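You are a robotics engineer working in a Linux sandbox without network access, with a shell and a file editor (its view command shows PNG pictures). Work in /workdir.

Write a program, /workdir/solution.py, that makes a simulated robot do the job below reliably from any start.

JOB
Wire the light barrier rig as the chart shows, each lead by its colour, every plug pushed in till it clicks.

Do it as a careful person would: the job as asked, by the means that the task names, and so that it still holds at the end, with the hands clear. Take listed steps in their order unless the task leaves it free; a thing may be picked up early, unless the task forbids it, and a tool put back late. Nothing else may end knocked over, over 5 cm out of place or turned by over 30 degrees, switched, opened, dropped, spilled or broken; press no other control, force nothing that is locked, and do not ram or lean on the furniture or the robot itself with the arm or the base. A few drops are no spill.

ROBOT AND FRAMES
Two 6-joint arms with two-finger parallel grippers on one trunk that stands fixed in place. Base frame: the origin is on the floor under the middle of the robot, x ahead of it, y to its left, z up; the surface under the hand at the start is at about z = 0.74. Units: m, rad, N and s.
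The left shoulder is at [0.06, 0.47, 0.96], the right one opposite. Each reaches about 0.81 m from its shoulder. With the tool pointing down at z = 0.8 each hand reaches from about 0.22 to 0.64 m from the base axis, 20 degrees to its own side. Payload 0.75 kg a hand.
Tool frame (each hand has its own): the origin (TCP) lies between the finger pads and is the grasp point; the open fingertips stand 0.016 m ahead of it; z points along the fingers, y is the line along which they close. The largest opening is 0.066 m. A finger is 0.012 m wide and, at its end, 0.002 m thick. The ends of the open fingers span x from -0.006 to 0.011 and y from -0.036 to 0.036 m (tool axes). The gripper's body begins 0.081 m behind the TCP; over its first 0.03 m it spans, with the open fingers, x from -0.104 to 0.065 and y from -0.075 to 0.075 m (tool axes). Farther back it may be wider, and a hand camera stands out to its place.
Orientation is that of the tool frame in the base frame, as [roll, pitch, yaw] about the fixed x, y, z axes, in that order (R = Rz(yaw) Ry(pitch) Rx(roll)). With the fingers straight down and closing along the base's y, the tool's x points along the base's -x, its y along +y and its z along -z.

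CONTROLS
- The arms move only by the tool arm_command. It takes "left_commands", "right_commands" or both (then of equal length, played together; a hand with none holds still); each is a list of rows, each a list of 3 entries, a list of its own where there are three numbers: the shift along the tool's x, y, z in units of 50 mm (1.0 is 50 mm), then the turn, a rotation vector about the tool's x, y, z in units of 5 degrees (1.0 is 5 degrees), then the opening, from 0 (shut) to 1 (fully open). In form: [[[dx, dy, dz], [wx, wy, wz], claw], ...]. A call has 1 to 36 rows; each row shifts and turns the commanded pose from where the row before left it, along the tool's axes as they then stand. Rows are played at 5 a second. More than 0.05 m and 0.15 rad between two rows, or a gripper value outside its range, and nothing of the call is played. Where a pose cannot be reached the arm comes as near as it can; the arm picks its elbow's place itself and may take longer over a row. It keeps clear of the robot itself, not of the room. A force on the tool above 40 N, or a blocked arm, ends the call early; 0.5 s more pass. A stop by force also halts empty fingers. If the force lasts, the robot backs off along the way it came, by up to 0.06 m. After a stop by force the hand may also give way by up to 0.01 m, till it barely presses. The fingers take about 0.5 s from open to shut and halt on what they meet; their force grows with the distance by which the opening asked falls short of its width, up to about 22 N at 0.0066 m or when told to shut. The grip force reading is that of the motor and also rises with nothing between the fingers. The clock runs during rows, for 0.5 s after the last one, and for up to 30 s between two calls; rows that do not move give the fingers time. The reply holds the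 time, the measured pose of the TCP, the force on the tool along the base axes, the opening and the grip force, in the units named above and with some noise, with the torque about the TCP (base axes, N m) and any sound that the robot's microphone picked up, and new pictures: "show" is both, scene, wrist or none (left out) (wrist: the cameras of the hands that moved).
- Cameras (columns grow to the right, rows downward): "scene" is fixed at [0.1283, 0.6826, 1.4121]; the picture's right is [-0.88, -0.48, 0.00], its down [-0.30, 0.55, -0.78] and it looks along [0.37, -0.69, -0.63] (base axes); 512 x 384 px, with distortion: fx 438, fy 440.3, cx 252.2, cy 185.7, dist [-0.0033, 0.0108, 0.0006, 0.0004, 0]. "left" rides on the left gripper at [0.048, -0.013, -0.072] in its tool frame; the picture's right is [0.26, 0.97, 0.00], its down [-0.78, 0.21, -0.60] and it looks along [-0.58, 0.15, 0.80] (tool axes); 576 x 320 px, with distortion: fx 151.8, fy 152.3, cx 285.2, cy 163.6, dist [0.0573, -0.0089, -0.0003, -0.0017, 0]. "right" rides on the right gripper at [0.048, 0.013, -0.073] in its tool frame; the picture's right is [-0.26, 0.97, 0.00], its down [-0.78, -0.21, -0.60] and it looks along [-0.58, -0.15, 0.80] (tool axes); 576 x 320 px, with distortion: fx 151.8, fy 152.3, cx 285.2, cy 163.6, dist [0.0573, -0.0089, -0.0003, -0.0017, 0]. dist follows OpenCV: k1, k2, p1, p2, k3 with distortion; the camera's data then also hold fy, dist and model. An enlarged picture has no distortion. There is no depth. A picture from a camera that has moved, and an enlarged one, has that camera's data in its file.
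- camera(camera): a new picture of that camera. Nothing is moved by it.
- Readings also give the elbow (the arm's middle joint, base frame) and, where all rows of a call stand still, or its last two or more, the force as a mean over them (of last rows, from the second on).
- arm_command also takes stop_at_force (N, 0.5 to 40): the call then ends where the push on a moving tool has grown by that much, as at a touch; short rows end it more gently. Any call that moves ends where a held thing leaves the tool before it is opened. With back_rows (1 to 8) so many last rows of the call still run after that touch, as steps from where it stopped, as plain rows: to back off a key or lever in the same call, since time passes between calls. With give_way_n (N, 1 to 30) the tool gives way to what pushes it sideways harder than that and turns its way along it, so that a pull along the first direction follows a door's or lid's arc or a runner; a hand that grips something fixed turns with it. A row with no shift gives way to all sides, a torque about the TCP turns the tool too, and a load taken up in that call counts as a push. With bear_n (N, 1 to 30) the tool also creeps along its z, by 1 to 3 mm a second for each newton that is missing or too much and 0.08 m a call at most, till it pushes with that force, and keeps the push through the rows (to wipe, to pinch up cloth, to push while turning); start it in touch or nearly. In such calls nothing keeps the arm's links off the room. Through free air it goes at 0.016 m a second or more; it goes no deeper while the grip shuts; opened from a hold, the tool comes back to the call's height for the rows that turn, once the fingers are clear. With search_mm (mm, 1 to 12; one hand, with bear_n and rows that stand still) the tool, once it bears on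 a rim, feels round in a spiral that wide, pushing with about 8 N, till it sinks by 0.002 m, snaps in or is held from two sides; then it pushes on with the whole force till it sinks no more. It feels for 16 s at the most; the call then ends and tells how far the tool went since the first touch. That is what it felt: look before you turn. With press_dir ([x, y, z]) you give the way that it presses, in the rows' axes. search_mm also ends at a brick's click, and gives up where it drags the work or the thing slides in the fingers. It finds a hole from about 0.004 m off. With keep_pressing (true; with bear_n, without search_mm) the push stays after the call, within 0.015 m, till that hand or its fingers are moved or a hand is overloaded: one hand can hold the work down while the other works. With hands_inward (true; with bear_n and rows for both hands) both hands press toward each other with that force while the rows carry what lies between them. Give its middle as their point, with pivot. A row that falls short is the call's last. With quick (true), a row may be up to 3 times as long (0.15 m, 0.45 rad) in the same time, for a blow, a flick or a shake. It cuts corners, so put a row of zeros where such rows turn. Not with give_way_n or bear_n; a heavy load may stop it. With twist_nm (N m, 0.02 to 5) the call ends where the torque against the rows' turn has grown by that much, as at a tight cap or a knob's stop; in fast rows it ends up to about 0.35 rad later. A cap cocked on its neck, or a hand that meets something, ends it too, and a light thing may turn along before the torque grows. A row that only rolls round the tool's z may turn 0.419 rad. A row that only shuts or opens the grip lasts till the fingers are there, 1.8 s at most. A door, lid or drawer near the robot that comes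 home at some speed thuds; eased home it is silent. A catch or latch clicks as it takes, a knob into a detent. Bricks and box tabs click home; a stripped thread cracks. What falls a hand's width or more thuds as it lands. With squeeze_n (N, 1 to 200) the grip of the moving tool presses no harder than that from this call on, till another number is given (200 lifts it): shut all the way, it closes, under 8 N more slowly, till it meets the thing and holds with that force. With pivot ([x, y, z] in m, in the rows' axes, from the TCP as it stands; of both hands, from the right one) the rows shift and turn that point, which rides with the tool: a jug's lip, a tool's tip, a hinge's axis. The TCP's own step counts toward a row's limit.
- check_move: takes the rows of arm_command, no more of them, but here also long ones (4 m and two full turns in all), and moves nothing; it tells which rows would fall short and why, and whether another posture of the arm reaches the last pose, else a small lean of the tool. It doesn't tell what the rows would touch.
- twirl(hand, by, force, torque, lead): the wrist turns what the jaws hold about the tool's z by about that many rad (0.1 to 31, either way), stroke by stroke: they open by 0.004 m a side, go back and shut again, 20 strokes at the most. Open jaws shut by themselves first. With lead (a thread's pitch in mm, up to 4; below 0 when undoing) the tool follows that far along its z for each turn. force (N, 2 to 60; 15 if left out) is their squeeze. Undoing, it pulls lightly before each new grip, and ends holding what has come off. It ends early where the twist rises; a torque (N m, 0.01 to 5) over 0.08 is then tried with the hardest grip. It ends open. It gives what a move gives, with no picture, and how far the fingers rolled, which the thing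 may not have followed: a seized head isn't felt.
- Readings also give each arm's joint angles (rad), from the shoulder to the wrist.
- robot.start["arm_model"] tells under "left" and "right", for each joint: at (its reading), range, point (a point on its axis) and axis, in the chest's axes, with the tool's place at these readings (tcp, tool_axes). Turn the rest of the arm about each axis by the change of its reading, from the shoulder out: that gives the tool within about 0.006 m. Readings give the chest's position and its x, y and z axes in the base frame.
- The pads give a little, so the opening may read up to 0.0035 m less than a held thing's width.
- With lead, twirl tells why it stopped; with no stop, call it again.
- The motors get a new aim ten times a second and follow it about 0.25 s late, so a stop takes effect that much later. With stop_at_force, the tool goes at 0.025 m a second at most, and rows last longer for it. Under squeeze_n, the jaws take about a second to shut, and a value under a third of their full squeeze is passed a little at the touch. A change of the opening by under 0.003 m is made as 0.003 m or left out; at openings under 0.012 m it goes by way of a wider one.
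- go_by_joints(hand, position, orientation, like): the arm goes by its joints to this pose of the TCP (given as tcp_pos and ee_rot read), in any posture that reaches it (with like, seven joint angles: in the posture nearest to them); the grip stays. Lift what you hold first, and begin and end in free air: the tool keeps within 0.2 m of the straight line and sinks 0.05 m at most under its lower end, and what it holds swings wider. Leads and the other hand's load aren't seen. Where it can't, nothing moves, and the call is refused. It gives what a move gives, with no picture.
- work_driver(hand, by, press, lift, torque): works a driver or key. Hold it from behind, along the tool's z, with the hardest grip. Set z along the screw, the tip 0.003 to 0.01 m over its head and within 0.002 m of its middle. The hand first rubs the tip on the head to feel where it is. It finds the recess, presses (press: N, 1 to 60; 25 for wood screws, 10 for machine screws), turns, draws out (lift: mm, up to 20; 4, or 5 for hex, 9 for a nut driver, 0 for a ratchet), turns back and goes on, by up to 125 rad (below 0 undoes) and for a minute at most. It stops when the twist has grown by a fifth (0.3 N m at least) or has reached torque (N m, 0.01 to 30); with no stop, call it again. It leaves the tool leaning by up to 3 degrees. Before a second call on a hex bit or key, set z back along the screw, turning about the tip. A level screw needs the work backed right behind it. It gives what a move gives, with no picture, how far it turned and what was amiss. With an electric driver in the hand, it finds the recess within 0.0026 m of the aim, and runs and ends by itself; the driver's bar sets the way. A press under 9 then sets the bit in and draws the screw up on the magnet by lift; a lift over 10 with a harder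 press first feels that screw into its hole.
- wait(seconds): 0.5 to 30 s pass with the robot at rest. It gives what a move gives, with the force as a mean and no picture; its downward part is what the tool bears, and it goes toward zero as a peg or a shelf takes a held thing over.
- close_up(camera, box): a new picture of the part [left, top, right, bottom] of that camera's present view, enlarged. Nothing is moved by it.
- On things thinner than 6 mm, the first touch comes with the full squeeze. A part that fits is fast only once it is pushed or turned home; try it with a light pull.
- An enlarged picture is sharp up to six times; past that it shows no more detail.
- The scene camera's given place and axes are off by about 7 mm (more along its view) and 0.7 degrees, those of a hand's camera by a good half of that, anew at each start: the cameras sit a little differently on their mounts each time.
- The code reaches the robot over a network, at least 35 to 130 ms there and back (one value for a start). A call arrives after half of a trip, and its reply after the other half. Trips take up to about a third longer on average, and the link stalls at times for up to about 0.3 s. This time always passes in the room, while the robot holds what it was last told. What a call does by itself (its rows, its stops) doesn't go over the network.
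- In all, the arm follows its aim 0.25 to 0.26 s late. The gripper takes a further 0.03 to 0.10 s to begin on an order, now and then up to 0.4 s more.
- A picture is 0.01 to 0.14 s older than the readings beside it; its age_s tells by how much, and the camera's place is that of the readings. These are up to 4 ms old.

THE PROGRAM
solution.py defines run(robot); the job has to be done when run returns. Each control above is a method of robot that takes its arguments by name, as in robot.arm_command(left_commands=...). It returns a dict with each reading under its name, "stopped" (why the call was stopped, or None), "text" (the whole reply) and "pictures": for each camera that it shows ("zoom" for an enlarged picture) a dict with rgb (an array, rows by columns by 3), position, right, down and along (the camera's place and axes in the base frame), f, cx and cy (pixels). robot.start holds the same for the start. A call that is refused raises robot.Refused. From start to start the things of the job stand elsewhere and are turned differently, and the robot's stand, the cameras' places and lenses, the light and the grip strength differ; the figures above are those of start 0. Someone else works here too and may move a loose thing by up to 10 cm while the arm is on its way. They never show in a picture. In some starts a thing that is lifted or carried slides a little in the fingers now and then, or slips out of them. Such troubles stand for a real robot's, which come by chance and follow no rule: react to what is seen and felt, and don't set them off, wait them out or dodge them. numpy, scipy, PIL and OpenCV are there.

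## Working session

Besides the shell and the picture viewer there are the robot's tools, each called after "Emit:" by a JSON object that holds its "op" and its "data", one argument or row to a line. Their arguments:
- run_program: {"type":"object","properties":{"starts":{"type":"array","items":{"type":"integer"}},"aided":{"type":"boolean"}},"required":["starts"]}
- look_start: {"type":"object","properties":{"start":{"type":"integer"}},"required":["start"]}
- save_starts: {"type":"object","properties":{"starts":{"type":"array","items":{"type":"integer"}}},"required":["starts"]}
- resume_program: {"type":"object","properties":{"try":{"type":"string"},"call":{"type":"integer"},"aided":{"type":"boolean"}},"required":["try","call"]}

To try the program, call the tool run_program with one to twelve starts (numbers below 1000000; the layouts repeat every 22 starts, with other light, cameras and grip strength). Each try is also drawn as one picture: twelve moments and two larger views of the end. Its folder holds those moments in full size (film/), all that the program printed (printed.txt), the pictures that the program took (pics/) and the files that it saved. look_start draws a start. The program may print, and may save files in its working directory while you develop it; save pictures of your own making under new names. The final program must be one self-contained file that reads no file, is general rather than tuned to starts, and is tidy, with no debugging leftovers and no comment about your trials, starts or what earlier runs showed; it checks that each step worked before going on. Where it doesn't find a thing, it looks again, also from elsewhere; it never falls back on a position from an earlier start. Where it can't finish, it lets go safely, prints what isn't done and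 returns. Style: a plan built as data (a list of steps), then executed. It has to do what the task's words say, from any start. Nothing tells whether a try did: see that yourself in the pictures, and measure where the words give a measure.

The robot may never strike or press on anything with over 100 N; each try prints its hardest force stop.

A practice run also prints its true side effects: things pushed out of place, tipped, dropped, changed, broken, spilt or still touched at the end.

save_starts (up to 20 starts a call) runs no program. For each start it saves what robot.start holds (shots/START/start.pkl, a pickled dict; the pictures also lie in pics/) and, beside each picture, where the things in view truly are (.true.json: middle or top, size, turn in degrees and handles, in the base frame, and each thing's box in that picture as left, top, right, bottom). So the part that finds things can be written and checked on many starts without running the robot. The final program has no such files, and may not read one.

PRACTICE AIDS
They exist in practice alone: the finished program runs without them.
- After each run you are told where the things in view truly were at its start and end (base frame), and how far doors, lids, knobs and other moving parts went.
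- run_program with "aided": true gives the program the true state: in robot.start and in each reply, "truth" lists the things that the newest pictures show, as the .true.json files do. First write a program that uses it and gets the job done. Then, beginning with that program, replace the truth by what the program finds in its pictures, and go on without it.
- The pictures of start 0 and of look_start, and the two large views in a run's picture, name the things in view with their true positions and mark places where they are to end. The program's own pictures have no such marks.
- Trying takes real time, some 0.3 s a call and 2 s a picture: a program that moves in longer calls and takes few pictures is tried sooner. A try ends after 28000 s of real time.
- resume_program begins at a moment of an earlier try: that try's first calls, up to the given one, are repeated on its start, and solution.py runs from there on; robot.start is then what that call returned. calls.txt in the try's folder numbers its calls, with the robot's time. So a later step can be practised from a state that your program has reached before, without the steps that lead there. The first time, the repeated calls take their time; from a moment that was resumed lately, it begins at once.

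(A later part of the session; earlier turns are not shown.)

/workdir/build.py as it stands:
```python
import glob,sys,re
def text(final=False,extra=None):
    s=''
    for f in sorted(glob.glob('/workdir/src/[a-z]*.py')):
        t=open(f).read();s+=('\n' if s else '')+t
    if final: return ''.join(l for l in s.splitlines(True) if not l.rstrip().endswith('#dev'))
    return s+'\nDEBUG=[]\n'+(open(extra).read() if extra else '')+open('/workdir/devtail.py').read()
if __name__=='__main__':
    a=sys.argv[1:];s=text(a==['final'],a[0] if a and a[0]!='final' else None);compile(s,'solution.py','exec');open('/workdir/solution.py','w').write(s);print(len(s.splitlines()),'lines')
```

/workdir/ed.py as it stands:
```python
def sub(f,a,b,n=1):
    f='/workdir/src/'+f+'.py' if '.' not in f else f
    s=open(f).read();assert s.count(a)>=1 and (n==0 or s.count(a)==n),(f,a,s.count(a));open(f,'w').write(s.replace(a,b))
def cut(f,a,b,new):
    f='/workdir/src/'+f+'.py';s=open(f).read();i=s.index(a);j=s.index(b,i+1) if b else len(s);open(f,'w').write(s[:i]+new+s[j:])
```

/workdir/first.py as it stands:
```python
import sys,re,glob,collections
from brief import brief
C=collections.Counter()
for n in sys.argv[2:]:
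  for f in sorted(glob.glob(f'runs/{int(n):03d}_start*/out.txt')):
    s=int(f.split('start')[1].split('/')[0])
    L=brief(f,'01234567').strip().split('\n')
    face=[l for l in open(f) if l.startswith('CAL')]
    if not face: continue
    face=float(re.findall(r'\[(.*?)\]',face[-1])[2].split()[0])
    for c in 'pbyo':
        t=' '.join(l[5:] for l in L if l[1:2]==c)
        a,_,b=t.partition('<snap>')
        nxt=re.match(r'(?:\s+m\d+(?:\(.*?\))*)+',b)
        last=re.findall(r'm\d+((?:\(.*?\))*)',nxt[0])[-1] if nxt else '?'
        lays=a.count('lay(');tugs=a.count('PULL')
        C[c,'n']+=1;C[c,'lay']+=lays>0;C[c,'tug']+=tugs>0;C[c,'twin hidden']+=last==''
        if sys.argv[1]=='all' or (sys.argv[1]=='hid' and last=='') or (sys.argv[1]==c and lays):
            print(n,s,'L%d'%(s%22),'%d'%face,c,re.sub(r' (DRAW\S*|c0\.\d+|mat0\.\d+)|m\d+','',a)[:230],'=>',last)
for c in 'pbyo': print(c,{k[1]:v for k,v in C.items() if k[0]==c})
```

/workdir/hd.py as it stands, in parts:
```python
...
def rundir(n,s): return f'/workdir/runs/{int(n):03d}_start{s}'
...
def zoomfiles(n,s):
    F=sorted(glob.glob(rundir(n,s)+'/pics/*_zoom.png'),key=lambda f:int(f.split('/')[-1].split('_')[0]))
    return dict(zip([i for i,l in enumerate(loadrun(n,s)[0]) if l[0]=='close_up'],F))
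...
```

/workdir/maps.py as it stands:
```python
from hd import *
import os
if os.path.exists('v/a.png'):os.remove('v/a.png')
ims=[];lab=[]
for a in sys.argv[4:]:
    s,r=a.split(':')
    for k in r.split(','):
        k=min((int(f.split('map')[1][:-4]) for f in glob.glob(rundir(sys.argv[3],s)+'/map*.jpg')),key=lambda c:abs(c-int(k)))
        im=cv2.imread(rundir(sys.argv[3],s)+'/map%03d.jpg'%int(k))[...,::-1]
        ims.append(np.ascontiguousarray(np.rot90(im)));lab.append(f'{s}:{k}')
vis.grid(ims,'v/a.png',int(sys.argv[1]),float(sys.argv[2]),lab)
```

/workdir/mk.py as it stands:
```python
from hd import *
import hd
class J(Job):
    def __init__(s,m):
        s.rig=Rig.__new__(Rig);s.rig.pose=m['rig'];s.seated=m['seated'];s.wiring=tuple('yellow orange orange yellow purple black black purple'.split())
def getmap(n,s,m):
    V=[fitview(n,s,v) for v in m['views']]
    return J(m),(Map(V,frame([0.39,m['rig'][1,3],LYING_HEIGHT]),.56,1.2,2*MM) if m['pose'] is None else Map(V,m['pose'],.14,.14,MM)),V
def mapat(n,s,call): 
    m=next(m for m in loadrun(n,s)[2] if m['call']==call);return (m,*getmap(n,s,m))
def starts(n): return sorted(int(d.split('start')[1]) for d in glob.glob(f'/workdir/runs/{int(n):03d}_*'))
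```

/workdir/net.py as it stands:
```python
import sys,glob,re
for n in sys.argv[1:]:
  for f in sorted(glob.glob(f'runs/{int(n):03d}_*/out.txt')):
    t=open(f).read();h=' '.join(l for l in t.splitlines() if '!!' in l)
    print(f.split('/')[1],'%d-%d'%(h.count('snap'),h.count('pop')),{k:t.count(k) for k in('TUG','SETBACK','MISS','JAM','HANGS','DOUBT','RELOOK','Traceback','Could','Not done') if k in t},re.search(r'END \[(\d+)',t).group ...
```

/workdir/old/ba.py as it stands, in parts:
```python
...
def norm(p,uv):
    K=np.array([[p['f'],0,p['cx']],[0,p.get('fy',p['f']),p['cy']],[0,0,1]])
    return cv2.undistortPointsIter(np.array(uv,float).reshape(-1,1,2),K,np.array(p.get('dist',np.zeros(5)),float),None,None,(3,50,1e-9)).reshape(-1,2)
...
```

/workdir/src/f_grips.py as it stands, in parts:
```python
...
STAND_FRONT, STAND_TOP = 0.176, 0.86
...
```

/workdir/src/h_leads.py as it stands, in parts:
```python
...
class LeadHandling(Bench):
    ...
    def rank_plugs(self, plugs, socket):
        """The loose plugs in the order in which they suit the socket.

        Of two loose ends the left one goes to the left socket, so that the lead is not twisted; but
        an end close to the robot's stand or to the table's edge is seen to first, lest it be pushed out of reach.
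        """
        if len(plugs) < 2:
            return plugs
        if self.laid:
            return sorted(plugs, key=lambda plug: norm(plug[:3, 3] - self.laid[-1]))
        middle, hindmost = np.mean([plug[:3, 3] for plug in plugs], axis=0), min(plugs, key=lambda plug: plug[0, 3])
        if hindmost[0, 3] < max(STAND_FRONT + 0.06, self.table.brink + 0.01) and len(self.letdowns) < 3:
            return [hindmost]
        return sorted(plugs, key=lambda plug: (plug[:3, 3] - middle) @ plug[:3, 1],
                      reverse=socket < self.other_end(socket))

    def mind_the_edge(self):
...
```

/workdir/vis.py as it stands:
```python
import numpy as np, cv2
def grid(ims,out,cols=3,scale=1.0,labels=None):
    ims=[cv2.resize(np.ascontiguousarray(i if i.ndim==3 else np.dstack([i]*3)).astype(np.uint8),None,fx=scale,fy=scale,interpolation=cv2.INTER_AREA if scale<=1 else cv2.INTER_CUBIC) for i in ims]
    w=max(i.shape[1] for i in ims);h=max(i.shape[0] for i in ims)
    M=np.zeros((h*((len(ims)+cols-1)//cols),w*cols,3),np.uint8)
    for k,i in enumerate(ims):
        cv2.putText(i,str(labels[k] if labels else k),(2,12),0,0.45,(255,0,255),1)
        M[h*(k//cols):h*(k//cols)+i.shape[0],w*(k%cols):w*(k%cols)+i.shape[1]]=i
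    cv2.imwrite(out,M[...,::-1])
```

View /workdir/v/a.png

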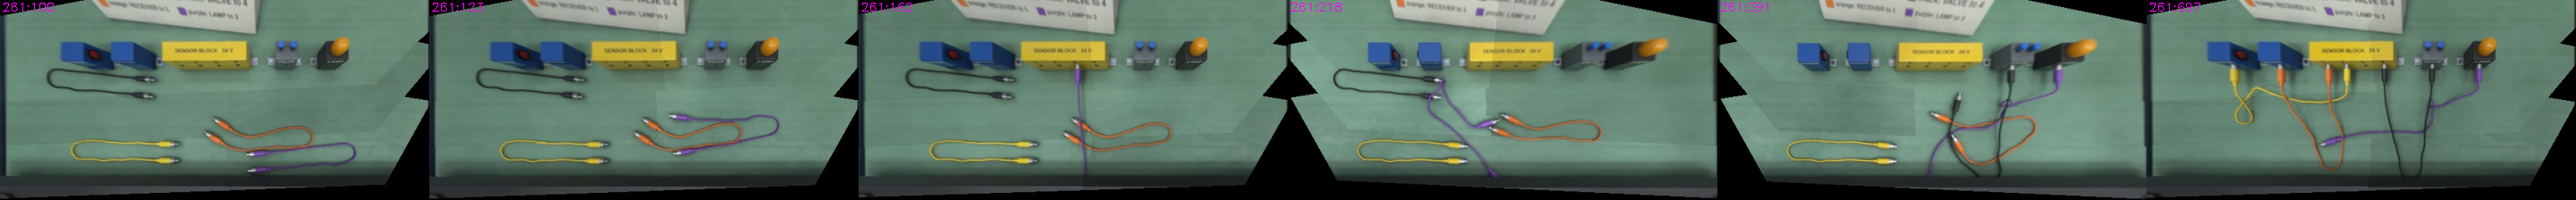

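```bash
cd /workdir; python - <<'EOF'
from ed import *
sub('h_leads','''        if self.laid:
            return sorted(plugs, key=lambda plug: norm(plug[:3, 3] - self.laid[-1]))
        middle, hindmost = np.mean([plug[:3, 3] for plug in plugs], axis=0), min(plugs, key=lambda plug: plug[0, 3])
        if hindmost[0, 3] < max(STAND_FRONT + 0.06, self.table.brink + 0.01) and len(self.letdowns) < 3:
            return [hindmost]
''','''        middle, hindmost = np.mean([plug[:3, 3] for plug in plugs], axis=0), min(plugs, key=lambda plug: plug[0, 3])
        if hindmost[0, 3] < self.table.brink + 0.08 and len(self.letdowns) < 3 and len(self.laid) < 2:
            return [hindmost]
        if self.laid:
            return sorted(plugs, key=lambda plug: norm(plug[:3, 3] - self.laid[-1]))
''')
EOF
python build.py
```

```text
1755 lines
```

Emit:
{"op": "run_program", "data": {
  "starts": [283,267,242,247,248,249,253,254,255,257,259,260]
}}

```text
start 283: the program ran to its end; ended at 697 s after 589 calls; force stops 0; side effects: none; picture: runs/050_start283/film.png
truly, at the start (base frame, m): yellow lead middle [0.239, 0.3, 0.743]; yellow plug middle [0.212, 0.143, 0.747], turned 171.0 degrees; yellow plug middle [0.259, 0.142, 0.747], turned 9.0 degrees; orange lead middle [0.27, -0.149, 0.743]; orange plug middle [0.275, 0.012, 0.747], turned 144.0 degrees; orange plug middle [0.314, -0.012, 0.747], turned -27.0 degrees; black lead middle [0.434, 0.369, 0.743]; black plug middle [0.394, 0.214, 0.747], turned 162.0 degrees; black plug middle [0.44, 0.209, 0.747], turned 166.0 degrees; purple lead middle [0.225, -0.27, 0.743]; purple plug middle [0.187, -0.115, 0.747], turned 178.0 degrees; purple plug middle [0.232, -0.11, 0.747], turned 14.0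 degrees
truly, at the end (base frame, m): yellow lead middle [0.329, 0.179, 0.759]; yellow plug middle [0.445, 0.325, 0.776], turned 89.0 degrees; yellow plug middle [0.445, 0.034, 0.776], turned 99.0 degrees; orange lead middle [0.295, 0.118, 0.755]; orange plug middle [0.445, 0.206, 0.777], turned -98.0 degrees; orange plug middle [0.445, 0.082, 0.776], turned -90.0 degrees; black lead middle [0.29, -0.124, 0.756]; black plug middle [0.445, -0.186, 0.775], turned -93.0 degrees; black plug middle [0.445, -0.062, 0.776], turned 94.0 degrees; purple lead middle [0.307, -0.159, 0.759]; purple plug middle [0.445, -0.305, 0.776], turned -84.0 degrees; purple plug middle [0.445, -0.014, 0.775], turned -102.0 degrees

start 267: the program ran to its end; ended at 743 s after 625 calls; force stops 0; side effects: none; picture: runs/050_start267/film.png
truly, at the start (base frame, m): yellow lead middle [0.274, 0.339, 0.743]; yellow plug middle [0.211, 0.192, 0.747], turned 157.0 degrees; yellow plug middle [0.256, 0.18, 0.747], turned -5.0 degrees; orange lead middle [0.41, -0.189, 0.743]; orange plug middle [0.32, -0.064, 0.747], turned -150.0 degrees; orange plug middle [0.357, -0.038, 0.747], turned 38.0 degrees; black lead middle [0.428, 0.305, 0.743]; black plug middle [0.359, 0.166, 0.747], turned 139.0 degrees; black plug middle [0.399, 0.145, 0.747], turned 150.0 degrees; purple lead middle [0.28, -0.297, 0.743]; purple plug middle [0.195, -0.162, 0.747], turned -164.0 degrees; purple plug middle [0.237, -0.143, 0.747], turned 32.0 degrees; wiring chart middle [0.668, -0.07, 0.873], turned -90.0 degrees
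truly, at the end (base frame, m): yellow lead middle [0.335, 0.181, 0.757]; yellow plug middle [0.445, 0.325, 0.777], turned 75.0 degrees; yellow plug middle [0.445, 0.034, 0.776], turned -94.0 degrees; orange lead middle [0.292, 0.136, 0.755]; orange plug middle [0.445, 0.203, 0.776], turned 90.0 degrees; orange plug middle [0.445, 0.082, 0.776], turned -96.0 degrees; black lead middle [0.29, -0.129, 0.756]; black plug middle [0.445, -0.185, 0.776], turned -91.0 degrees; black plug middle [0.445, -0.062, 0.776], turned 92.0 degrees; purple lead middle [0.308, -0.158, 0.755]; purple plug middle [0.445, -0.014, 0.776], turned -74.0 degrees; purple plug middle [0.445, -0.305, 0.776], turned 91.0 degrees

start 242: the program ran to its end; ended at 827 s after 687 calls; force stops 0; side effects: none; picture: runs/050_start242/film.png
truly, at the start (base frame, m): yellow lead middle [0.324, 0.308, 0.743]; yellow plug middle [0.316, 0.149, 0.747], turned 178.0 degrees; yellow plug middle [0.362, 0.153, 0.747], turned 16.0 degrees; orange lead middle [0.36, -0.143, 0.748]; orange plug middle [0.373, 0.012, 0.747], turned 164.0 degrees; orange plug middle [0.418, 0.004, 0.747], turned -7.0 degrees; black lead middle [0.468, 0.329, 0.743]; black plug middle [0.477, 0.169, 0.747], turned 180.0 degrees; black plug middle [0.522, 0.179, 0.747], turned -176.0 degrees; purple lead middle [0.415, -0.232, 0.743]; purple plug middle [0.32, -0.104, 0.747], turned -158.0 degrees; purple plug middle [0.36, -0.082, 0.747], turned 36.0 degrees
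truly, at the end (base frame, m): yellow lead middle [0.41, 0.174, 0.754]; yellow plug middle [0.545, 0.034, 0.776], turned 90.0 degrees; yellow plug middle [0.545, 0.325, 0.776], turned 96.0 degrees; orange lead middle [0.394, 0.158, 0.758]; orange plug middle [0.545, 0.205, 0.776], turned -85.0 degrees; orange plug middle [0.545, 0.082, 0.776], turned 87.0 degrees; black lead middle [0.39, -0.124, 0.757]; black plug middle [0.545, -0.185, 0.776], turned -93.0 degrees; black plug middle [0.545, -0.062, 0.776], turned 93.0 degrees; purple lead middle [0.494, -0.212, 0.764]; purple plug middle [0.545, -0.015, 0.776], turned 92.0 degrees; purple plug middle [0.544, -0.305, 0.776], turned 72.0 degrees

start 247: the program ran to its end; ended at 1136 s after 955 calls; force stops 7, the hardest at 40 N; side effects: none; picture: runs/050_start247/film.png
truly, at the start (base frame, m): yellow lead middle [0.296, 0.335, 0.744]; yellow plug middle [0.324, 0.178, 0.747], turned -167.0 degrees; yellow plug middle [0.368, 0.192, 0.747], turned 140.0 degrees; orange lead middle [0.402, -0.197, 0.743]; orange plug middle [0.446, -0.043, 0.747], turned 146.0 degrees; orange plug middle [0.487, -0.062, 0.747], turned 143.0 degrees; black lead middle [0.353, 0.224, 0.743]; black plug middle [0.377, 0.065, 0.747], turned 180.0 degrees; black plug middle [0.421, 0.079, 0.747], turned -174.0 degrees; purple lead middle [0.367, -0.316, 0.744]; purple plug middle [0.318, -0.163, 0.747], turned 150.0 degrees; purple plug middle [0.365, -0.157, 0.747], turned 13.0 degrees
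truly, at the end (base frame, m): yellow lead middle [0.472, 0.173, 0.767]; yellow plug middle [0.545, 0.034, 0.776], turned 91.0 degrees; yellow plug middle [0.545, 0.325, 0.776], turned -113.0 degrees; orange lead middle [0.472, 0.117, 0.801]; orange plug middle [0.473, 0.138, 0.751], turned 176.0 degrees; orange plug middle [0.545, 0.205, 0.776], turned -91.0 degrees; black lead middle [0.434, -0.039, 0.766]; black plug middle [0.545, -0.184, 0.776], turned -92.0 degrees; black plug middle [0.544, -0.061, 0.777], turned -88.0 degrees; purple lead middle [0.448, -0.094, 0.762]; purple plug middle [0.545, -0.014, 0.776], turned 92.0 degrees; purple plug middle [0.544, -0.303, 0.776], turned 88.0 degrees

start 248: the program ran to its end; ended at 610 s after 540 calls; force stops 0; side effects: none; picture: runs/050_start248/film.png
truly, at the start (base frame, m): yellow lead middle [0.358, 0.191, 0.743]; yellow plug middle [0.3, 0.043, 0.747], turned 163.0 degrees; yellow plug middle [0.344, 0.031, 0.747], turned 0.0 degrees; orange lead middle [0.357, -0.286, 0.744]; orange plug middle [0.442, -0.151, 0.747], turned -32.0 degrees; orange plug middle [0.469, -0.175, 0.747], turned 6.0 degrees; black lead middle [0.399, 0.26, 0.744]; black plug middle [0.422, 0.1, 0.747], turned 10.0 degrees; black plug middle [0.449, 0.112, 0.747], turned 12.0 degrees; purple lead middle [0.329, -0.235, 0.745]; purple plug middle [0.299, -0.077, 0.747], turned -179.0 degrees; purple plug middle [0.345, -0.077, 0.747], turned 142.0 degrees
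truly, at the end (base frame, m): yellow lead middle [0.445, 0.186, 0.756]; yellow plug middle [0.545, 0.034, 0.776], turned 91.0 degrees; yellow plug middle [0.545, 0.325, 0.776], turned 89.0 degrees; orange lead middle [0.409, 0.101, 0.756]; orange plug middle [0.545, 0.205, 0.776], turned -90.0 degrees; orange plug middle [0.545, 0.082, 0.776], turned -85.0 degrees; black lead middle [0.417, -0.06, 0.759]; black plug middle [0.545, -0.185, 0.776], turned -92.0 degrees; black plug middle [0.545, -0.062, 0.776], turned 95.0 degrees; purple lead middle [0.408, -0.157, 0.752]; purple plug middle [0.545, -0.014, 0.776], turned 88.0 degrees; purple plug middle [0.544, -0.305, 0.775], turned 83.0 degrees

start 249: the program ran to its end; ended at 706 s after 564 calls; force stops 0; side effects: none; picture: runs/050_start249/film.png
truly, at the start (base frame, m): yellow lead middle [0.46, 0.162, 0.743]; yellow plug middle [0.362, 0.043, 0.747], turned 149.0 degrees; yellow plug middle [0.397, 0.011, 0.747], turned -27.0 degrees; orange lead middle [0.507, -0.243, 0.743]; orange plug middle [0.445, -0.101, 0.747], turned -160.0 degrees; orange plug middle [0.486, -0.082, 0.747], turned 28.0 degrees; black lead middle [0.526, 0.303, 0.744]; black plug middle [0.47, 0.155, 0.748], turned -16.0 degrees; black plug middle [0.515, 0.141, 0.747], turned 158.0 degrees; purple lead middle [0.294, -0.255, 0.743]; purple plug middle [0.333, -0.1, 0.747], turned 151.0 degrees; purple plug middle [0.375, -0.117, 0.747], turned -16.0 degrees
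truly, at the end (base frame, m): yellow lead middle [0.481, 0.233, 0.767]; yellow plug middle [0.545, 0.035, 0.776], turned 87.0 degrees; yellow plug middle [0.545, 0.325, 0.776], turned -92.0 degrees; orange lead middle [0.395, 0.169, 0.753]; orange plug middle [0.545, 0.205, 0.776], turned 88.0 degrees; orange plug middle [0.544, 0.082, 0.776], turned -97.0 degrees; black lead middle [0.39, -0.118, 0.756]; black plug middle [0.545, -0.185, 0.777], turned 48.0 degrees; black plug middle [0.545, -0.062, 0.775], turned -116.0 degrees; purple lead middle [0.408, -0.157, 0.754]; purple plug middle [0.545, -0.014, 0.776], turned 89.0 degrees; purple plug middle [0.545, -0.305, 0.776], turned 96.0 degrees

start 253: the program ran to its end; ended at 711 s after 609 calls; force stops 0; side effects: none; picture: runs/050_start253/film.png
truly, at the start (base frame, m): yellow lead middle [0.399, 0.167, 0.743]; yellow plug middle [0.324, 0.026, 0.747], turned 153.0 degrees; yellow plug middle [0.368, 0.011, 0.747], turned -10.0 degrees; orange lead middle [0.498, -0.343, 0.743]; orange plug middle [0.458, -0.189, 0.747], turned 179.0 degrees; orange plug middle [0.504, -0.184, 0.747], turned 14.0 degrees; black lead middle [0.51, 0.295, 0.743]; black plug middle [0.47, 0.14, 0.747], turned 162.0 degrees; black plug middle [0.515, 0.135, 0.747], turned 166.0 degrees; purple lead middle [0.295, -0.237, 0.743]; purple plug middle [0.299, -0.077, 0.747], turned 163.0 degrees; purple plug middle [0.344, -0.085, 0.747], turned -2.0 degrees
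truly, at the end (base frame, m): yellow lead middle [0.445, 0.185, 0.755]; yellow plug middle [0.545, 0.034, 0.775], turned 98.0 degrees; yellow plug middle [0.545, 0.325, 0.777], turned 73.0 degrees; orange lead middle [0.392, 0.158, 0.753]; orange plug middle [0.545, 0.205, 0.776], turned -89.0 degrees; orange plug middle [0.545, 0.082, 0.775], turned 79.0 degrees; black lead middle [0.394, -0.092, 0.757]; black plug middle [0.545, -0.183, 0.776], turned -92.0 degrees; black plug middle [0.545, -0.061, 0.777], turned -56.0 degrees; purple lead middle [0.412, -0.17, 0.757]; purple plug middle [0.545, -0.014, 0.775], turned 87.0 degrees; purple plug middle [0.545, -0.305, 0.777], turned 101.0 degrees

start 254: the program ran to its end; ended at 826 s after 663 calls; force stops 1, the hardest at 40 N; side effects: none; picture: runs/050_start254/film.png
truly, at the start (base frame, m): yellow lead middle [0.275, 0.248, 0.743]; yellow plug middle [0.238, 0.092, 0.747], turned 167.0 degrees; yellow plug middle [0.284, 0.088, 0.747], turned 5.0 degrees; orange lead middle [0.468, -0.179, 0.743]; orange plug middle [0.401, -0.04, 0.747], turned -157.0 degrees; orange plug middle [0.441, -0.019, 0.747], turned 31.0 degrees; black lead middle [0.49, 0.225, 0.743]; black plug middle [0.431, 0.09, 0.747], turned 124.0 degrees; black plug middle [0.468, 0.064, 0.747], turned 141.0 degrees; purple lead middle [0.309, -0.209, 0.743]; purple plug middle [0.279, -0.052, 0.747], turned 175.0 degrees; purple plug middle [0.325, -0.05, 0.747], turned 10.0 degrees; wiring chart middle [0.737, -0.003, 0.873], turned -80.0 degrees
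truly, at the end (base frame, m): yellow lead middle [0.401, 0.237, 0.769]; yellow plug middle [0.495, 0.084, 0.776], turned -92.0 degrees; yellow plug middle [0.495, 0.375, 0.776], turned 90.0 degrees; orange lead middle [0.341, 0.198, 0.758]; orange plug middle [0.495, 0.255, 0.776], turned 94.0 degrees; orange plug middle [0.495, 0.132, 0.776], turned -80.0 degrees; black lead middle [0.344, -0.074, 0.773]; black plug middle [0.495, -0.135, 0.776], turned -95.0 degrees; black plug middle [0.495, -0.011, 0.777], turned -60.0 degrees; purple lead middle [0.362, -0.101, 0.756]; purple plug middle [0.495, 0.036, 0.775], turned -80.0 degrees; purple plug middle [0.495, -0.255, 0.776], turned 88.0 degrees

start 255: the program ran to its end; ended at 821 s after 723 calls; force stops 1, the hardest at 40 N; side effects: none; picture: runs/050_start255/film.png
truly, at the start (base frame, m): yellow lead middle [0.328, 0.349, 0.743]; yellow plug middle [0.298, 0.187, 0.747], turned 34.0 degrees; yellow plug middle [0.348, 0.195, 0.748], turned -180.0 degrees; orange lead middle [0.334, -0.183, 0.743]; orange plug middle [0.401, -0.038, 0.747], turned 140.0 degrees; orange plug middle [0.439, -0.063, 0.747], turned -26.0 degrees; black lead middle [0.336, 0.328, 0.745]; black plug middle [0.398, 0.174, 0.747], turned 40.0 degrees; black plug middle [0.435, 0.211, 0.747], turned -157.0 degrees; purple lead middle [0.418, -0.087, 0.748]; purple plug middle [0.316, 0.033, 0.747], turned -153.0 degrees; purple plug middle [0.355, 0.056, 0.747], turned 36.0 degrees; wiring chart middle [0.71, 0.013, 0.873], turned -96.0 degrees
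truly, at the end (base frame, m): yellow lead middle [0.442, 0.151, 0.757]; yellow plug middle [0.495, 0.034, 0.776], turned -91.0 degrees; yellow plug middle [0.495, 0.323, 0.776], turned -89.0 degrees; orange lead middle [0.344, 0.135, 0.753]; orange plug middle [0.495, 0.205, 0.775], turned 72.0 degrees; orange plug middle [0.495, 0.082, 0.776], turned 89.0 degrees; black lead middle [0.416, -0.024, 0.763]; black plug middle [0.495, -0.185, 0.775], turned -99.0 degrees; black plug middle [0.495, -0.062, 0.776], turned -90.0 degrees; purple lead middle [0.426, -0.173, 0.76]; purple plug middle [0.495, -0.014, 0.776], turned -82.0 degrees; purple plug middle [0.494, -0.305, 0.776], turned 85.0 degrees

start 257: the program ran to its end; ended at 1001 s after 784 calls; force stops 0; side effects: none; picture: runs/050_start257/film.png
truly, at the start (base frame, m): yellow lead middle [0.278, 0.322, 0.743]; yellow plug middle [0.317, 0.167, 0.747], turned -158.0 degrees; yellow plug middle [0.36, 0.185, 0.747], turned -158.0 degrees; orange lead middle [0.503, -0.305, 0.743]; orange plug middle [0.454, -0.153, 0.747], turned -178.0 degrees; orange plug middle [0.499, -0.146, 0.747], turned 17.0 degrees; black lead middle [0.435, 0.31, 0.743]; black plug middle [0.463, 0.152, 0.747], turned -173.0 degrees; black plug middle [0.507, 0.167, 0.747], turned -170.0 degrees; purple lead middle [0.279, -0.322, 0.743]; purple plug middle [0.317, -0.167, 0.747], turned -22.0 degrees; purple plug middle [0.36, -0.185, 0.747], turned -21.0 degrees
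truly, at the end (base frame, m): yellow lead middle [0.428, 0.18, 0.756]; yellow plug middle [0.544, 0.325, 0.776], turned 97.0 degrees; yellow plug middle [0.545, 0.034, 0.776], turned 96.0 degrees; orange lead middle [0.395, 0.136, 0.752]; orange plug middle [0.545, 0.206, 0.775], turned -90.0 degrees; orange plug middle [0.545, 0.082, 0.775], turned -28.0 degrees; black lead middle [0.391, -0.108, 0.754]; black plug middle [0.545, -0.184, 0.776], turned -96.0 degrees; black plug middle [0.545, -0.062, 0.775], turned -117.0 degrees; purple lead middle [0.41, -0.163, 0.754]; purple plug middle [0.545, -0.014, 0.776], turned 86.0 degrees; purple plug middle [0.545, -0.304, 0.777], turned 101.0 degrees

start 259: the program ran to its end; ended at 901 s after 752 calls; force stops 1, the hardest at 40 N; side effects: none; picture: runs/050_start259/film.png
truly, at the start (base frame, m): yellow lead middle [0.286, 0.11, 0.743]; yellow plug middle [0.262, -0.048, 0.747], turned 172.0 degrees; yellow plug middle [0.309, -0.048, 0.747], turned 10.0 degrees; orange lead middle [0.347, -0.283, 0.745]; orange plug middle [0.387, -0.128, 0.747], turned -22.0 degrees; orange plug middle [0.427, -0.145, 0.747], turned -24.0 degrees; black lead middle [0.468, 0.219, 0.743]; black plug middle [0.434, 0.067, 0.747], turned 153.0 degrees; black plug middle [0.479, 0.057, 0.747], turned 164.0 degrees; purple lead middle [0.336, -0.318, 0.744]; purple plug middle [0.286, -0.164, 0.747], turned 13.0 degrees; purple plug middle [0.332, -0.16, 0.748], turned -153.0 degrees; wiring chart middle [0.708, -0.033, 0.873], turned -101.0 degrees
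truly, at the end (base frame, m): yellow lead middle [0.368, 0.055, 0.769]; yellow plug middle [0.495, 0.225, 0.776], turned 93.0 degrees; yellow plug middle [0.495, -0.066, 0.776], turned 96.0 degrees; orange lead middle [0.417, -0.046, 0.768]; orange plug middle [0.495, -0.018, 0.776], turned -84.0 degrees; orange plug middle [0.495, 0.105, 0.776], turned -89.0 degrees; black lead middle [0.341, -0.223, 0.756]; black plug middle [0.495, -0.285, 0.776], turned 90.0 degrees; black plug middle [0.495, -0.162, 0.776], turned 91.0 degrees; purple lead middle [0.358, -0.247, 0.756]; purple plug middle [0.495, -0.405, 0.776], turned 90.0 degrees

start 260: the program ran to its end; ended at 643 s after 544 calls; force stops 0; side effects: none; picture: runs/050_start260/film.png
truly, at the start (base frame, m): yellow lead middle [0.304, 0.234, 0.743]; yellow plug middle [0.238, 0.089, 0.747], turned 156.0 degrees; yellow plug middle [0.282, 0.076, 0.747], turned -6.0 degrees; orange lead middle [0.44, -0.29, 0.743]; orange plug middle [0.378, -0.142, 0.747], turned -173.0 degrees; orange plug middle [0.423, -0.131, 0.747], turned 22.0 degrees; black lead middle [0.481, 0.227, 0.743]; black plug middle [0.43, 0.081, 0.747], turned 144.0 degrees; black plug middle [0.472, 0.065, 0.747], turned 156.0 degrees; purple lead middle [0.299, -0.168, 0.743]; purple plug middle [0.363, -0.021, 0.747], turned 141.0 degrees; purple plug middle [0.401, -0.045, 0.747], turned -24.0 degrees; wiring chart middle [0.736, 0.074, 0.873], turned -91.0 degrees
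truly, at the end (base frame, m): yellow lead middle [0.42, 0.132, 0.758]; yellow plug middle [0.495, -0.016, 0.776], turned -93.0 degrees; yellow plug middle [0.495, 0.275, 0.776], turned 92.0 degrees; orange lead middle [0.432, 0.012, 0.768]; orange plug middle [0.494, 0.153, 0.776], turned -84.0 degrees; orange plug middle [0.495, 0.032, 0.776], turned 90.0 degrees; black lead middle [0.349, -0.141, 0.759]; black plug middle [0.494, -0.235, 0.777], turned 89.0 degrees; black plug middle [0.495, -0.112, 0.776], turned 92.0 degrees; purple lead middle [0.403, -0.186, 0.766]; purple plug middle [0.495, -0.064, 0.776], turned 85.0 degrees; purple plug middle [0.495, -0.354, 0.776], turned 85.0 degrees
```

```bash
cd /workdir; cp -r src old/src_050; python net.py 50 | cut -c1-150; python first.py hid 50;  python brief.py 50 247 | sed -E 's/ (c0\.[0-9]+|mat0\.[0-9]+)//g; s/ real.*//' | cut -c1-400; python maps.py 4 0.65 50 247:170,240,300,380,440,500,560,620,680,760,850,950
```

```text
050_start242 9-1 {'TUG': 1, 'JAM': 1, 'HANGS': 1} 687
050_start247 7-0 {'TUG': 25, 'SETBACK': 17, 'MISS': 1, 'JAM': 6, 'HANGS': 5, 'Could': 4, 'Not done': 1} 955
050_start248 8-0 {'TUG': 1} 540
050_start249 8-0 {'TUG': 1} 564
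050_start253 8-0 {'TUG': 2, 'SETBACK': 1} 609
050_start254 8-0 {'TUG': 2, 'SETBACK': 3, 'JAM': 1, 'HANGS': 1} 663
050_start255 8-0 {'TUG': 2, 'SETBACK': 2, 'MISS': 1, 'JAM': 1, 'HANGS': 1} 723
050_start257 9-1 {'TUG': 5, 'SETBACK': 1} 784
050_start259 8-0 {'TUG': 5, 'SETBACK': 3, 'JAM': 3, 'HANGS': 3} 752
050_start260 8-0 {} 544
050_start267 8-0 {'TUG': 2} 625
050_start283 8-0 {'TUG': 1, 'SETBACK': 1} 589
50 248 L6 564 o  (471,-170,38)(458,-348,-75) R16 lay(425,30,0) (392,32,15) (392,34,7) L31  => 
50 255 L13 509 b  (426,217,-60)(388,179,-60) L31 <40N> ![188]  (428,213,-60)(390,175,-60) L25 lay(335,-75,-75) (324,-42,-83) (324,-38,-83) R31  => 
50 257 L15 567 y  (319,129,-67)(343,119,-67)(254,373,-173) L72/0/0/0 lay(410,60,-75) (326,73,-105)(409,83,-67) L31  => 
50 259 L17 518 y  (320,-82,-98)(296,-113,-75) R34  => 
50 267 L3 466 y  (252,174,-105)(208,198,-105) L19/0/-35/0 lay(320,75,-75) (310,103,-83)(246,122,-128) L31/20/-8/0  => 
p {'n': 12, 'lay': 4, 'tug': 0, 'twin hidden': 0}
b {'n': 12, 'lay': 12, 'tug': 0, 'twin hidden': 1}
y {'n': 12, 'lay': 7, 'tug': 1, 'twin hidden': 3}
o {'n': 12, 'lay': 10, 'tug': 2, 'twin hidden': 1}
== 050_start247  m89 SIDES [1, -1, 1, -1] 4p+
7p r: m135 R31 DRAW46 <snap>
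6b r: m176 L31 lay(350,-90,-75) m200 R31 MISS <snap>
5b r: m254 L34 lay(455,30,25) m278 R25 <40N> JAM <snap>
3y l: m336 L46 DRAW24 lay(410,30,-75) m361 L28 <snap>
0y l: m399 L31 DRAW86+ <snap>
1o l: m440 R78/0/0/0 EASE !fingers_did_not_close_[450]
1o l: m462 NOROOM TUG 69 0.00 R0/0/0/0 PULL [ 458 -133] [341   2] 0.05 DRAW114+ m488 L31 <snap>
2o l: m528 L72 DRAW127+ lay(410,120,-25) <40N> ![538]
2o l: m553 NOROOM TUG 59 0.00 L0/0/0/0 PULL [441  43] [279  22] 0.14 m576 NOROOM TUG 24 0.00 NOROOM !fingers_have_no_room_c[580]
2o l: m589 NOROOM TUG 14 0.00 !lead_not_where_seen[593]
2o l: m602 !lead_not_where_seen[605] HANGS 1 JAM EMPTY 2 HANGS 3 <40N> JAM
2o l: m672 TUG 27 0.00 !lead_not_where_seen[675]
2o l: m684 m694 TUG? 33 0.30 L0/0/0/0 PULL [405  21] [656 207 946] [478 397] 0.31 DRAW114+ <BLOCKED> ![705]
2o l: m719 NOROOM TUG 18 0.00 TUG? 32 0.30 L0/0/0/0 PULL [425  83] [630 207 916] [461  57] 0.35 DRAW75 <40N> ![730]
2o l: m744 m754 TUG? 32 0.30 L0/0/0/0 PULL [419 110] [609 207 891] [460 317] 0.38 DRAW75 <40N> ![765] <40N> HANGS 1 JAM EMPTY 2 HANGS 3 JAM HANGS 4 <40N> JAM
2o l: m854 TUG 7 0.50 TUG? 7 0.50 !no_hand_get_orange_lea[854]
2o l: m863 TUG 7 0.50 TUG? 7 0.50 !no_hand_get_orange_lea[863]
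2o l: m872 TUG 30 0.32 TUG? 30 0.32 !no_hand_get_orange_lea[872]
2o l: m881 TUG 7 0.50 TUG? 7 0.50 !no_hand_get_orange_lea[881] EMPTY 2
2o l: m908 TUG 7 0.50 TUG? 7 0.50 !no_hand_get_orange_lea[908]
2o l: m917 TUG 32 0.30 TUG? 32 0.30 !no_hand_get_orange_lea[917]
2o l: m926 TUG 7 0.50 TUG? 7 0.50 !no_hand_get_orange_lea[926]
2o l: m935 TUG 7 0.50 TUG? 7 0.50 !no_hand_get_orange_lea[935] EMPTY 2 Not done: no plug is home in port 1 SEATED 7 END [955 t=1136]
```

View /workdir/v/a.png

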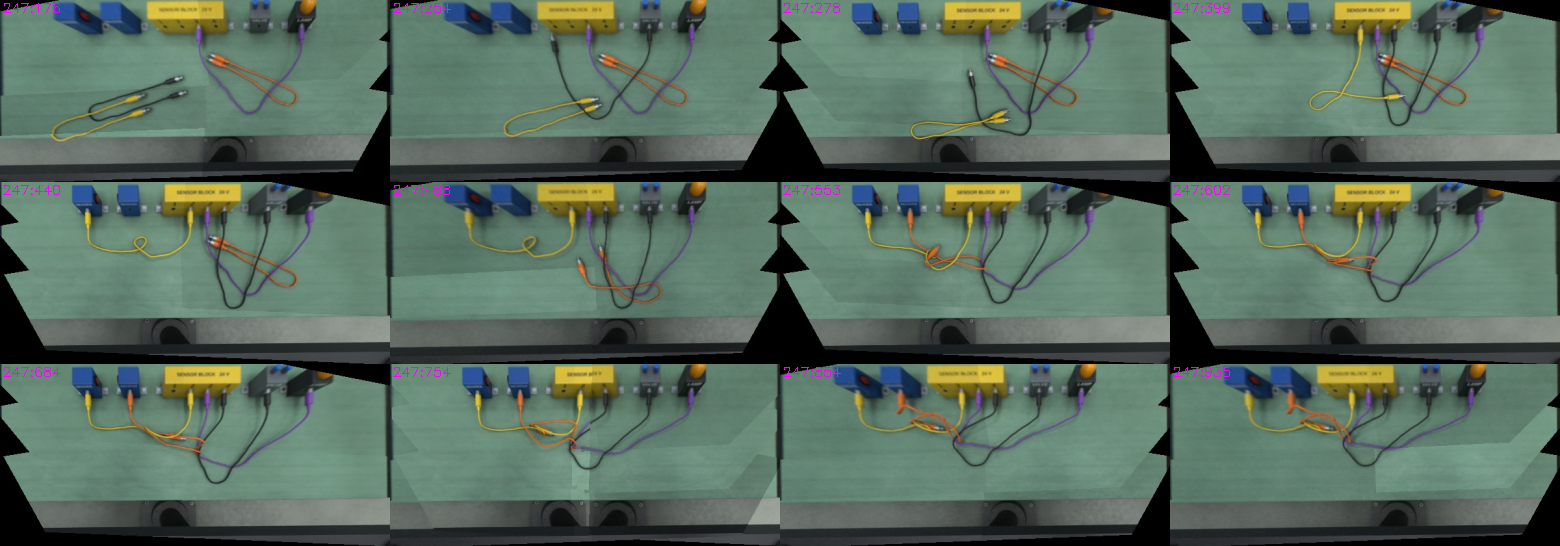

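```bash
cd /workdir; cat > crop.py <<'EOF'
from hd import *
# crop.py cols scale RUN s:calls  (central part of maps; pN = picture of call N)
ims=[];lab=[]
for a in sys.argv[4:]:
    s,r=a.split(':')
    for k in r.split(','):
        if k[0]=='p':
            im=cv2.imread(zoomfiles(sys.argv[3],s)[int(k[1:])])[...,::-1];ims.append(cv2.resize(im,(400,222),interpolation=cv2.INTER_AREA));lab.append(f'{s}:{k}');continue
        k=min((int(f.split('map')[1][:-4]) for f in glob.glob(rundir(sys.argv[3],s)+'/map*.jpg')),key=lambda c:abs(c-int(k)))
        im=cv2.imread(rundir(sys.argv[3],s)+'/map%03d.jpg'%int(k))[...,::-1]
        ims.append(np.ascontiguousarray(np.rot90(im))[30:270,100:500]);lab.append(f'{s}:{k}')
vis.grid(ims,'v/a.png',int(sys.argv[1]),float(sys.argv[2]),lab)
EOF
python crop.py 3 1.3 50 247:462,488,528,p530,p532,553; grep -A22 "SOCKET 2" runs/050_start247/out.txt | head -20 | cut -c1-170
```

```text
SOCKET 2 orange left 20.0 0.0 [519 t=606]
 survey left orange [132.8 -47.2] [[540.0, 55.0, -30]] [528 t=611]
  grip left cost 2.09 [84. 20.  0.  0.] clutter 0.02
  look [ -2.    1.3  -1.    0.4   0.6 -18.5] truth None [530 t=617]
  grip left cost 1.87 [72. 20.  0.  0.] clutter 0.00
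  look [-0.8  0.6  0.7  1.4  2.2  2.6] truth None [532 t=619]
   down 12 [-4.6  0.8 10.6]   down 4 [-0.4 -1.6  3.8]   down 0 [-0.5 -1.4  1.6]
  opening 2.3 33.0
DRAW127+
  lay [410. 120.] -25 mat 1.00 [537 t=626]
   !! 538 stopped in row 8 (left hand): the force on the tool passed its limit at 40 N (the readings are from after the stop); the commanded pose is now the measured one 
  SETBACK stopped in row 8 (left hand): the force on the tool passed its limit at 40 N (the readings are from after the stop); the commanded pose is now the measured one 
SOCKET 2 orange left 20.0 0.0 [544 t=635]
 survey left orange [119.4 -63.4] [[459.0, 136.0, -45]] [553 t=640]
  grip left cost 0.82 [25. 20.  0.  0.] clutter 0.10
  look [ 0.7 -0.1 -1.8 64.3 64.3 44.3] truth None [555 t=646]
NOROOM
TUG 59 0.00
  grip left cost 2.14 [0. 0. 0. 0.] clutter 0.00
  look [0. 0. 0. 0. 0. 0.] truth None [557 t=654]
```

View /workdir/v/a.png

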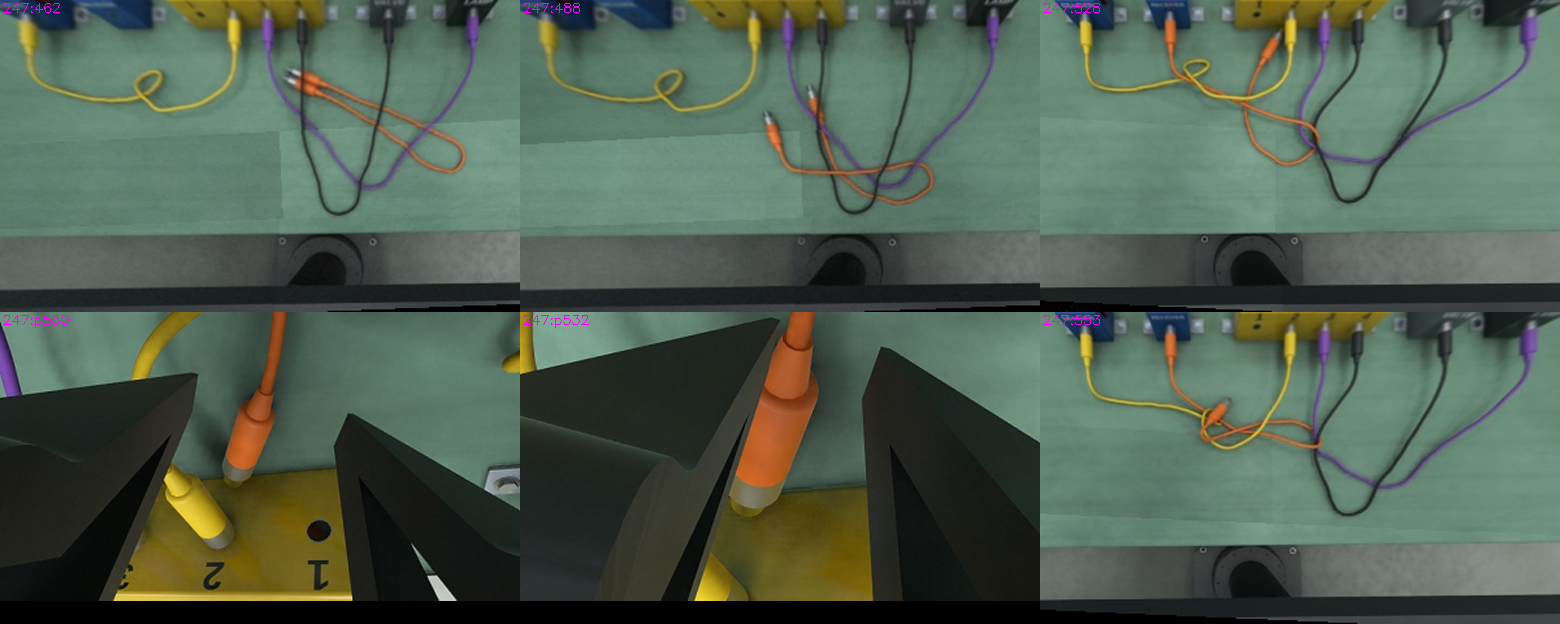

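```bash
cd /workdir; python brief.py 50 257:30 259:30 267:30 255:65 | sed -E 's/ (c0\.[0-9]+|mat0\.[0-9]+)//g; s/ real.*//' | cut -c1-420
```

```text
== 050_start257 
3y l: m300(319,129,-67)(343,119,-67)(254,373,-173) L72/0/0/0 lay(410,60,-75) m324(326,73,-105)(409,83,-67) L31 <snap>
0y l: m362 m372 TUG? 70 0.00 NOROOM !fingers_have_no_room_c[375]
0y l: m384 m394 TUG? 70 0.00 L0/0/0/0 PULL [358  58] [282 238] 0.18 DRAW75 <pop> m417(433,123,-38)(416,108,-52) L16 lay(410,45,-50) m440(420,129,-15)(391,67,-38) L31 <snap>
3y l: m710(420,87,-83) L72/0/0/0 DRAW127+ lay(395,45,-25) m735(362,44,-52) L28 <snap> SEATED 8 END [784 t=1001]
== 050_start259 
3y r: m322(320,-82,-98)(296,-113,-75) R34 <snap>
0y l: m360 m370 TUG? 70 0.00 R0/30/-17/0 EASE PULL [ 222 -129] [ 388 -391] 0.10 DRAW75 m394 m404 TUG? 70 0.00 R0/20/-17/0 PULL [224 -92] [347 -75] 0.14 DRAW75 <LOST> ![414]
0y l: m428(204,-218,-98) NOROOM TUG 70 0.00 R0/20/-17/0 EASE PULL [225 -74] [367 -95] 0.11 DRAW75 <LOST> ![440]
0y l: m454(204,-159,-105) R78/0/-35/0 lay(365,105,75) m478(354,79,82) L31 <snap> END [752 t=901]
== 050_start267 
3y l: m327(252,174,-105)(208,198,-105) L19/0/-35/0 lay(320,75,-75) m351(310,103,-83)(246,122,-128) L31/20/-8/0 <snap>
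0y l: m391 m401 TUG? 70 0.00 L0/0/0/0 PULL [359  57] [282 159] 0.08 DRAW75 m424(358,123,0) L31 <snap> END [625 t=743]
== 050_start255 
6b r: m179(426,217,-60)(388,179,-60) L31 <40N> ![188]
6b r: m202(428,213,-60)(390,175,-60) L25 lay(335,-75,-75) m225(324,-42,-83) m235(324,-38,-83) R31 <snap>
5b r: m274 m284 URGENT yellow 0.20 2 0.50
5b r: m432(470,194,7) L31 lay(380,15,25) m455(352,-5,-8) R40 <snap> END [723 t=821]
```

```bash
cd /workdir; python crop.py 4 0.95 50 257:176,300,324,362 259:322,360,428,454 267:351,391 255:202,225,274,432
```

```text
(no output)
```

View /workdir/v/a.png

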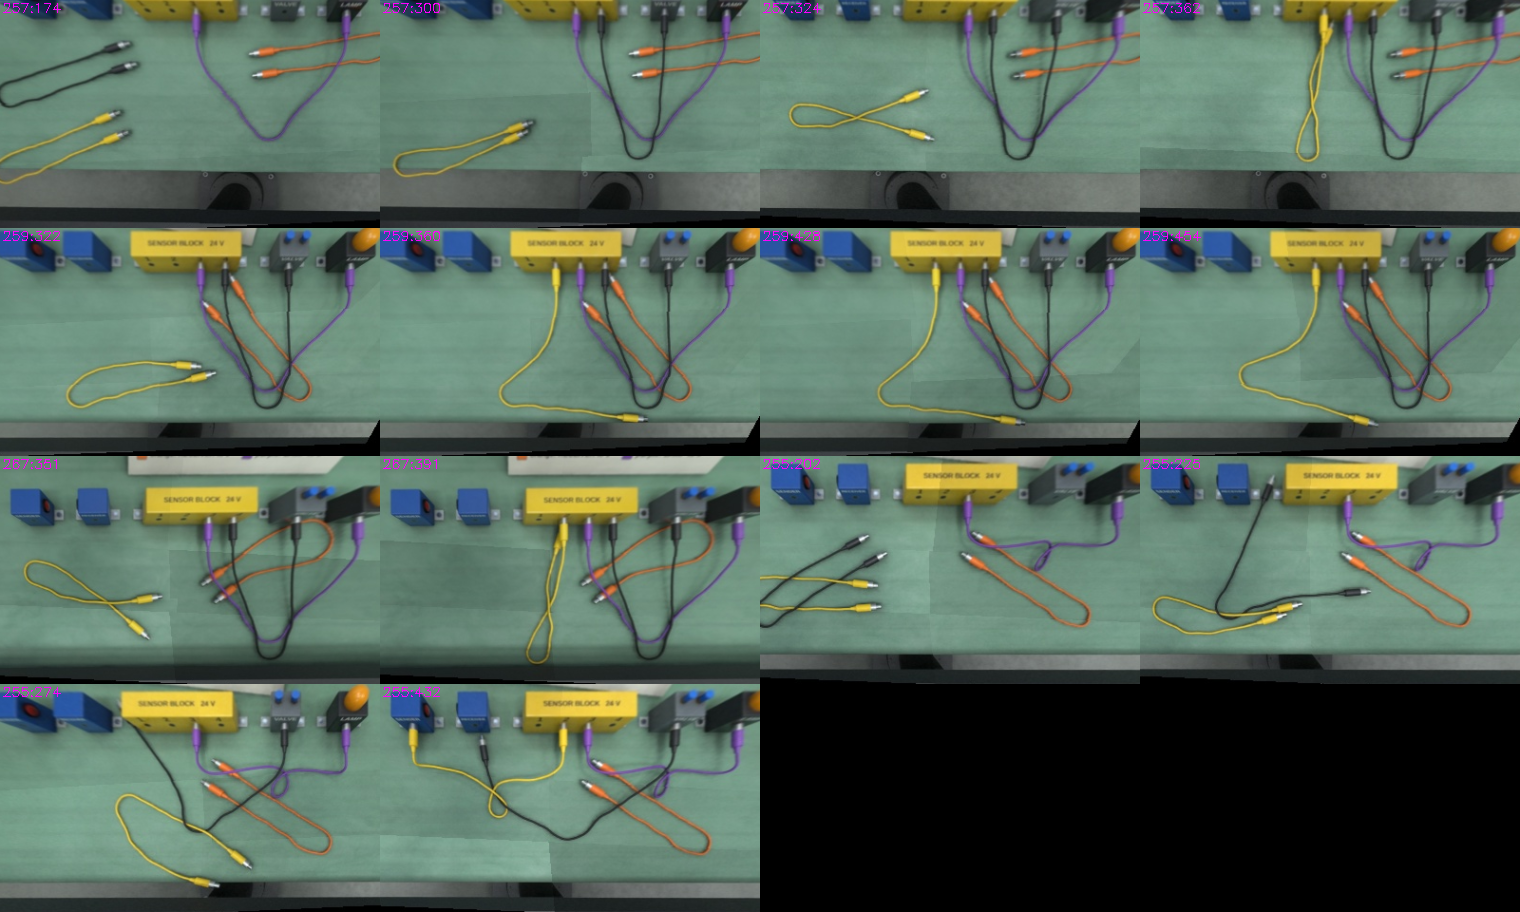

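```bash
cd /workdir; cat res.py; tail -12 runs/049_start261/calls.txt; tail -5 runs/050_start283/calls.txt
```

```text
"""python res.py RUN START CALL 'sockets' -> builds a resuming solution.py"""
from mk import *
import subprocess
n,s,c=map(int,sys.argv[1:4]);L,F,M=loadrun(n,s);m=next(m for m in M if m['call']>=c)
cal={l.split()[1]:[[float(x)*1e-3 for x in g.split()] for g in re.findall(r'\[(.*?)\]',l)[:2]] for l in open(rundir(n,s)+'/out.txt') if l.startswith('CAL')}
for h in cal:
    A=Arm(Fake(L[0][2]),h);W=[f['view'] for f in F if f['side']==h and f['view']['call']>M[0]['call']][::3][-12:]+[v['view'] for q in M for v in q['views'][::2] if L[v['view']['call']][1]['camera']==h][:6]
    def mis(x):
        A.joint_errors,A.mount_twist=x[:6],x[6:]
        return np.concatenate([np.r_[twist_between(A.corrected(v['read_tool'],v['joints']),v['tool']),twist_between(v['tool']@A.mount_error()@inv(v['read_tool'])@v['read_pose'],v['pose'])] for v in W])
    r=least_squares(mis,np.ravel(cal[h]));print(h,r.cost);cal[h]=r.x.reshape(2,6).tolist()
gain={f['side']:f['gain'].tolist() for f in F}
st={k:v for k,v in L[0][2].items() if k not in('pictures','text','truth')}
st['pictures']={h:{k:(np.asarray(v).tolist()) for k,v in L[0][2]['pictures'][h].items() if k!='rgb'} for h in('left','right')}
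import json
open('x1.py','w').write(f'''
import json
START=json.loads({json.dumps(st,default=lambda x:np.asarray(x).tolist())!r})
def run(robot):
    now_=robot.start
    for p in START['pictures'].values(): p['rgb']=np.zeros((320,576,3))
    robot.start=START;job=Job(robot)
    job.rig=Rig.__new__(Rig);job.rig.pose=np.array({m['rig'].tolist()});job.seated={m['seated'] or 'set()'}
    job.wiring=tuple('yellow orange orange yellow purple black black purple'.split())
    for arm in job.arms:
        arm.reply=now_;arm.joint_errors,arm.mount_twist=map(np.array,{cal}[arm.side]);arm.colour_gain=np.array({gain}[arm.side]);arm.anchor()
    job.active=min(job.arms,key=lambda a:abs(a.pose[1,3]))
    job.sides=dict(zip(COLOURS,[1,-1,1,-1]));only={[int(x) for x in sys.argv[4]]}
    for _ in range(3):
        with suppress(ChangeOfPlan):
            for st in wiring_plan(job):
                if st.action==job.connect and st.arguments[0] in only: carry_out(job,st)
            break
    print('SEATED',job.seated)
''')
subprocess.run(['python','build.py','x1.py'])
735 897.3 s close_up
736 901.0 s arm_command
737 904.8 s arm_command
738 904.8 s close_up
739 906.9 s arm_command
740 906.9 s close_up
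741 909.2 s arm_command
742 909.3 s close_up
743 911.7 s arm_command
744 911.7 s close_up
745 914.4 s arm_command
746 915.4 s arm_command
585 690.9 s close_up
586 693.3 s arm_command
587 693.4 s close_up
588 696.3 s arm_command
589 697.3 s arm_command
```

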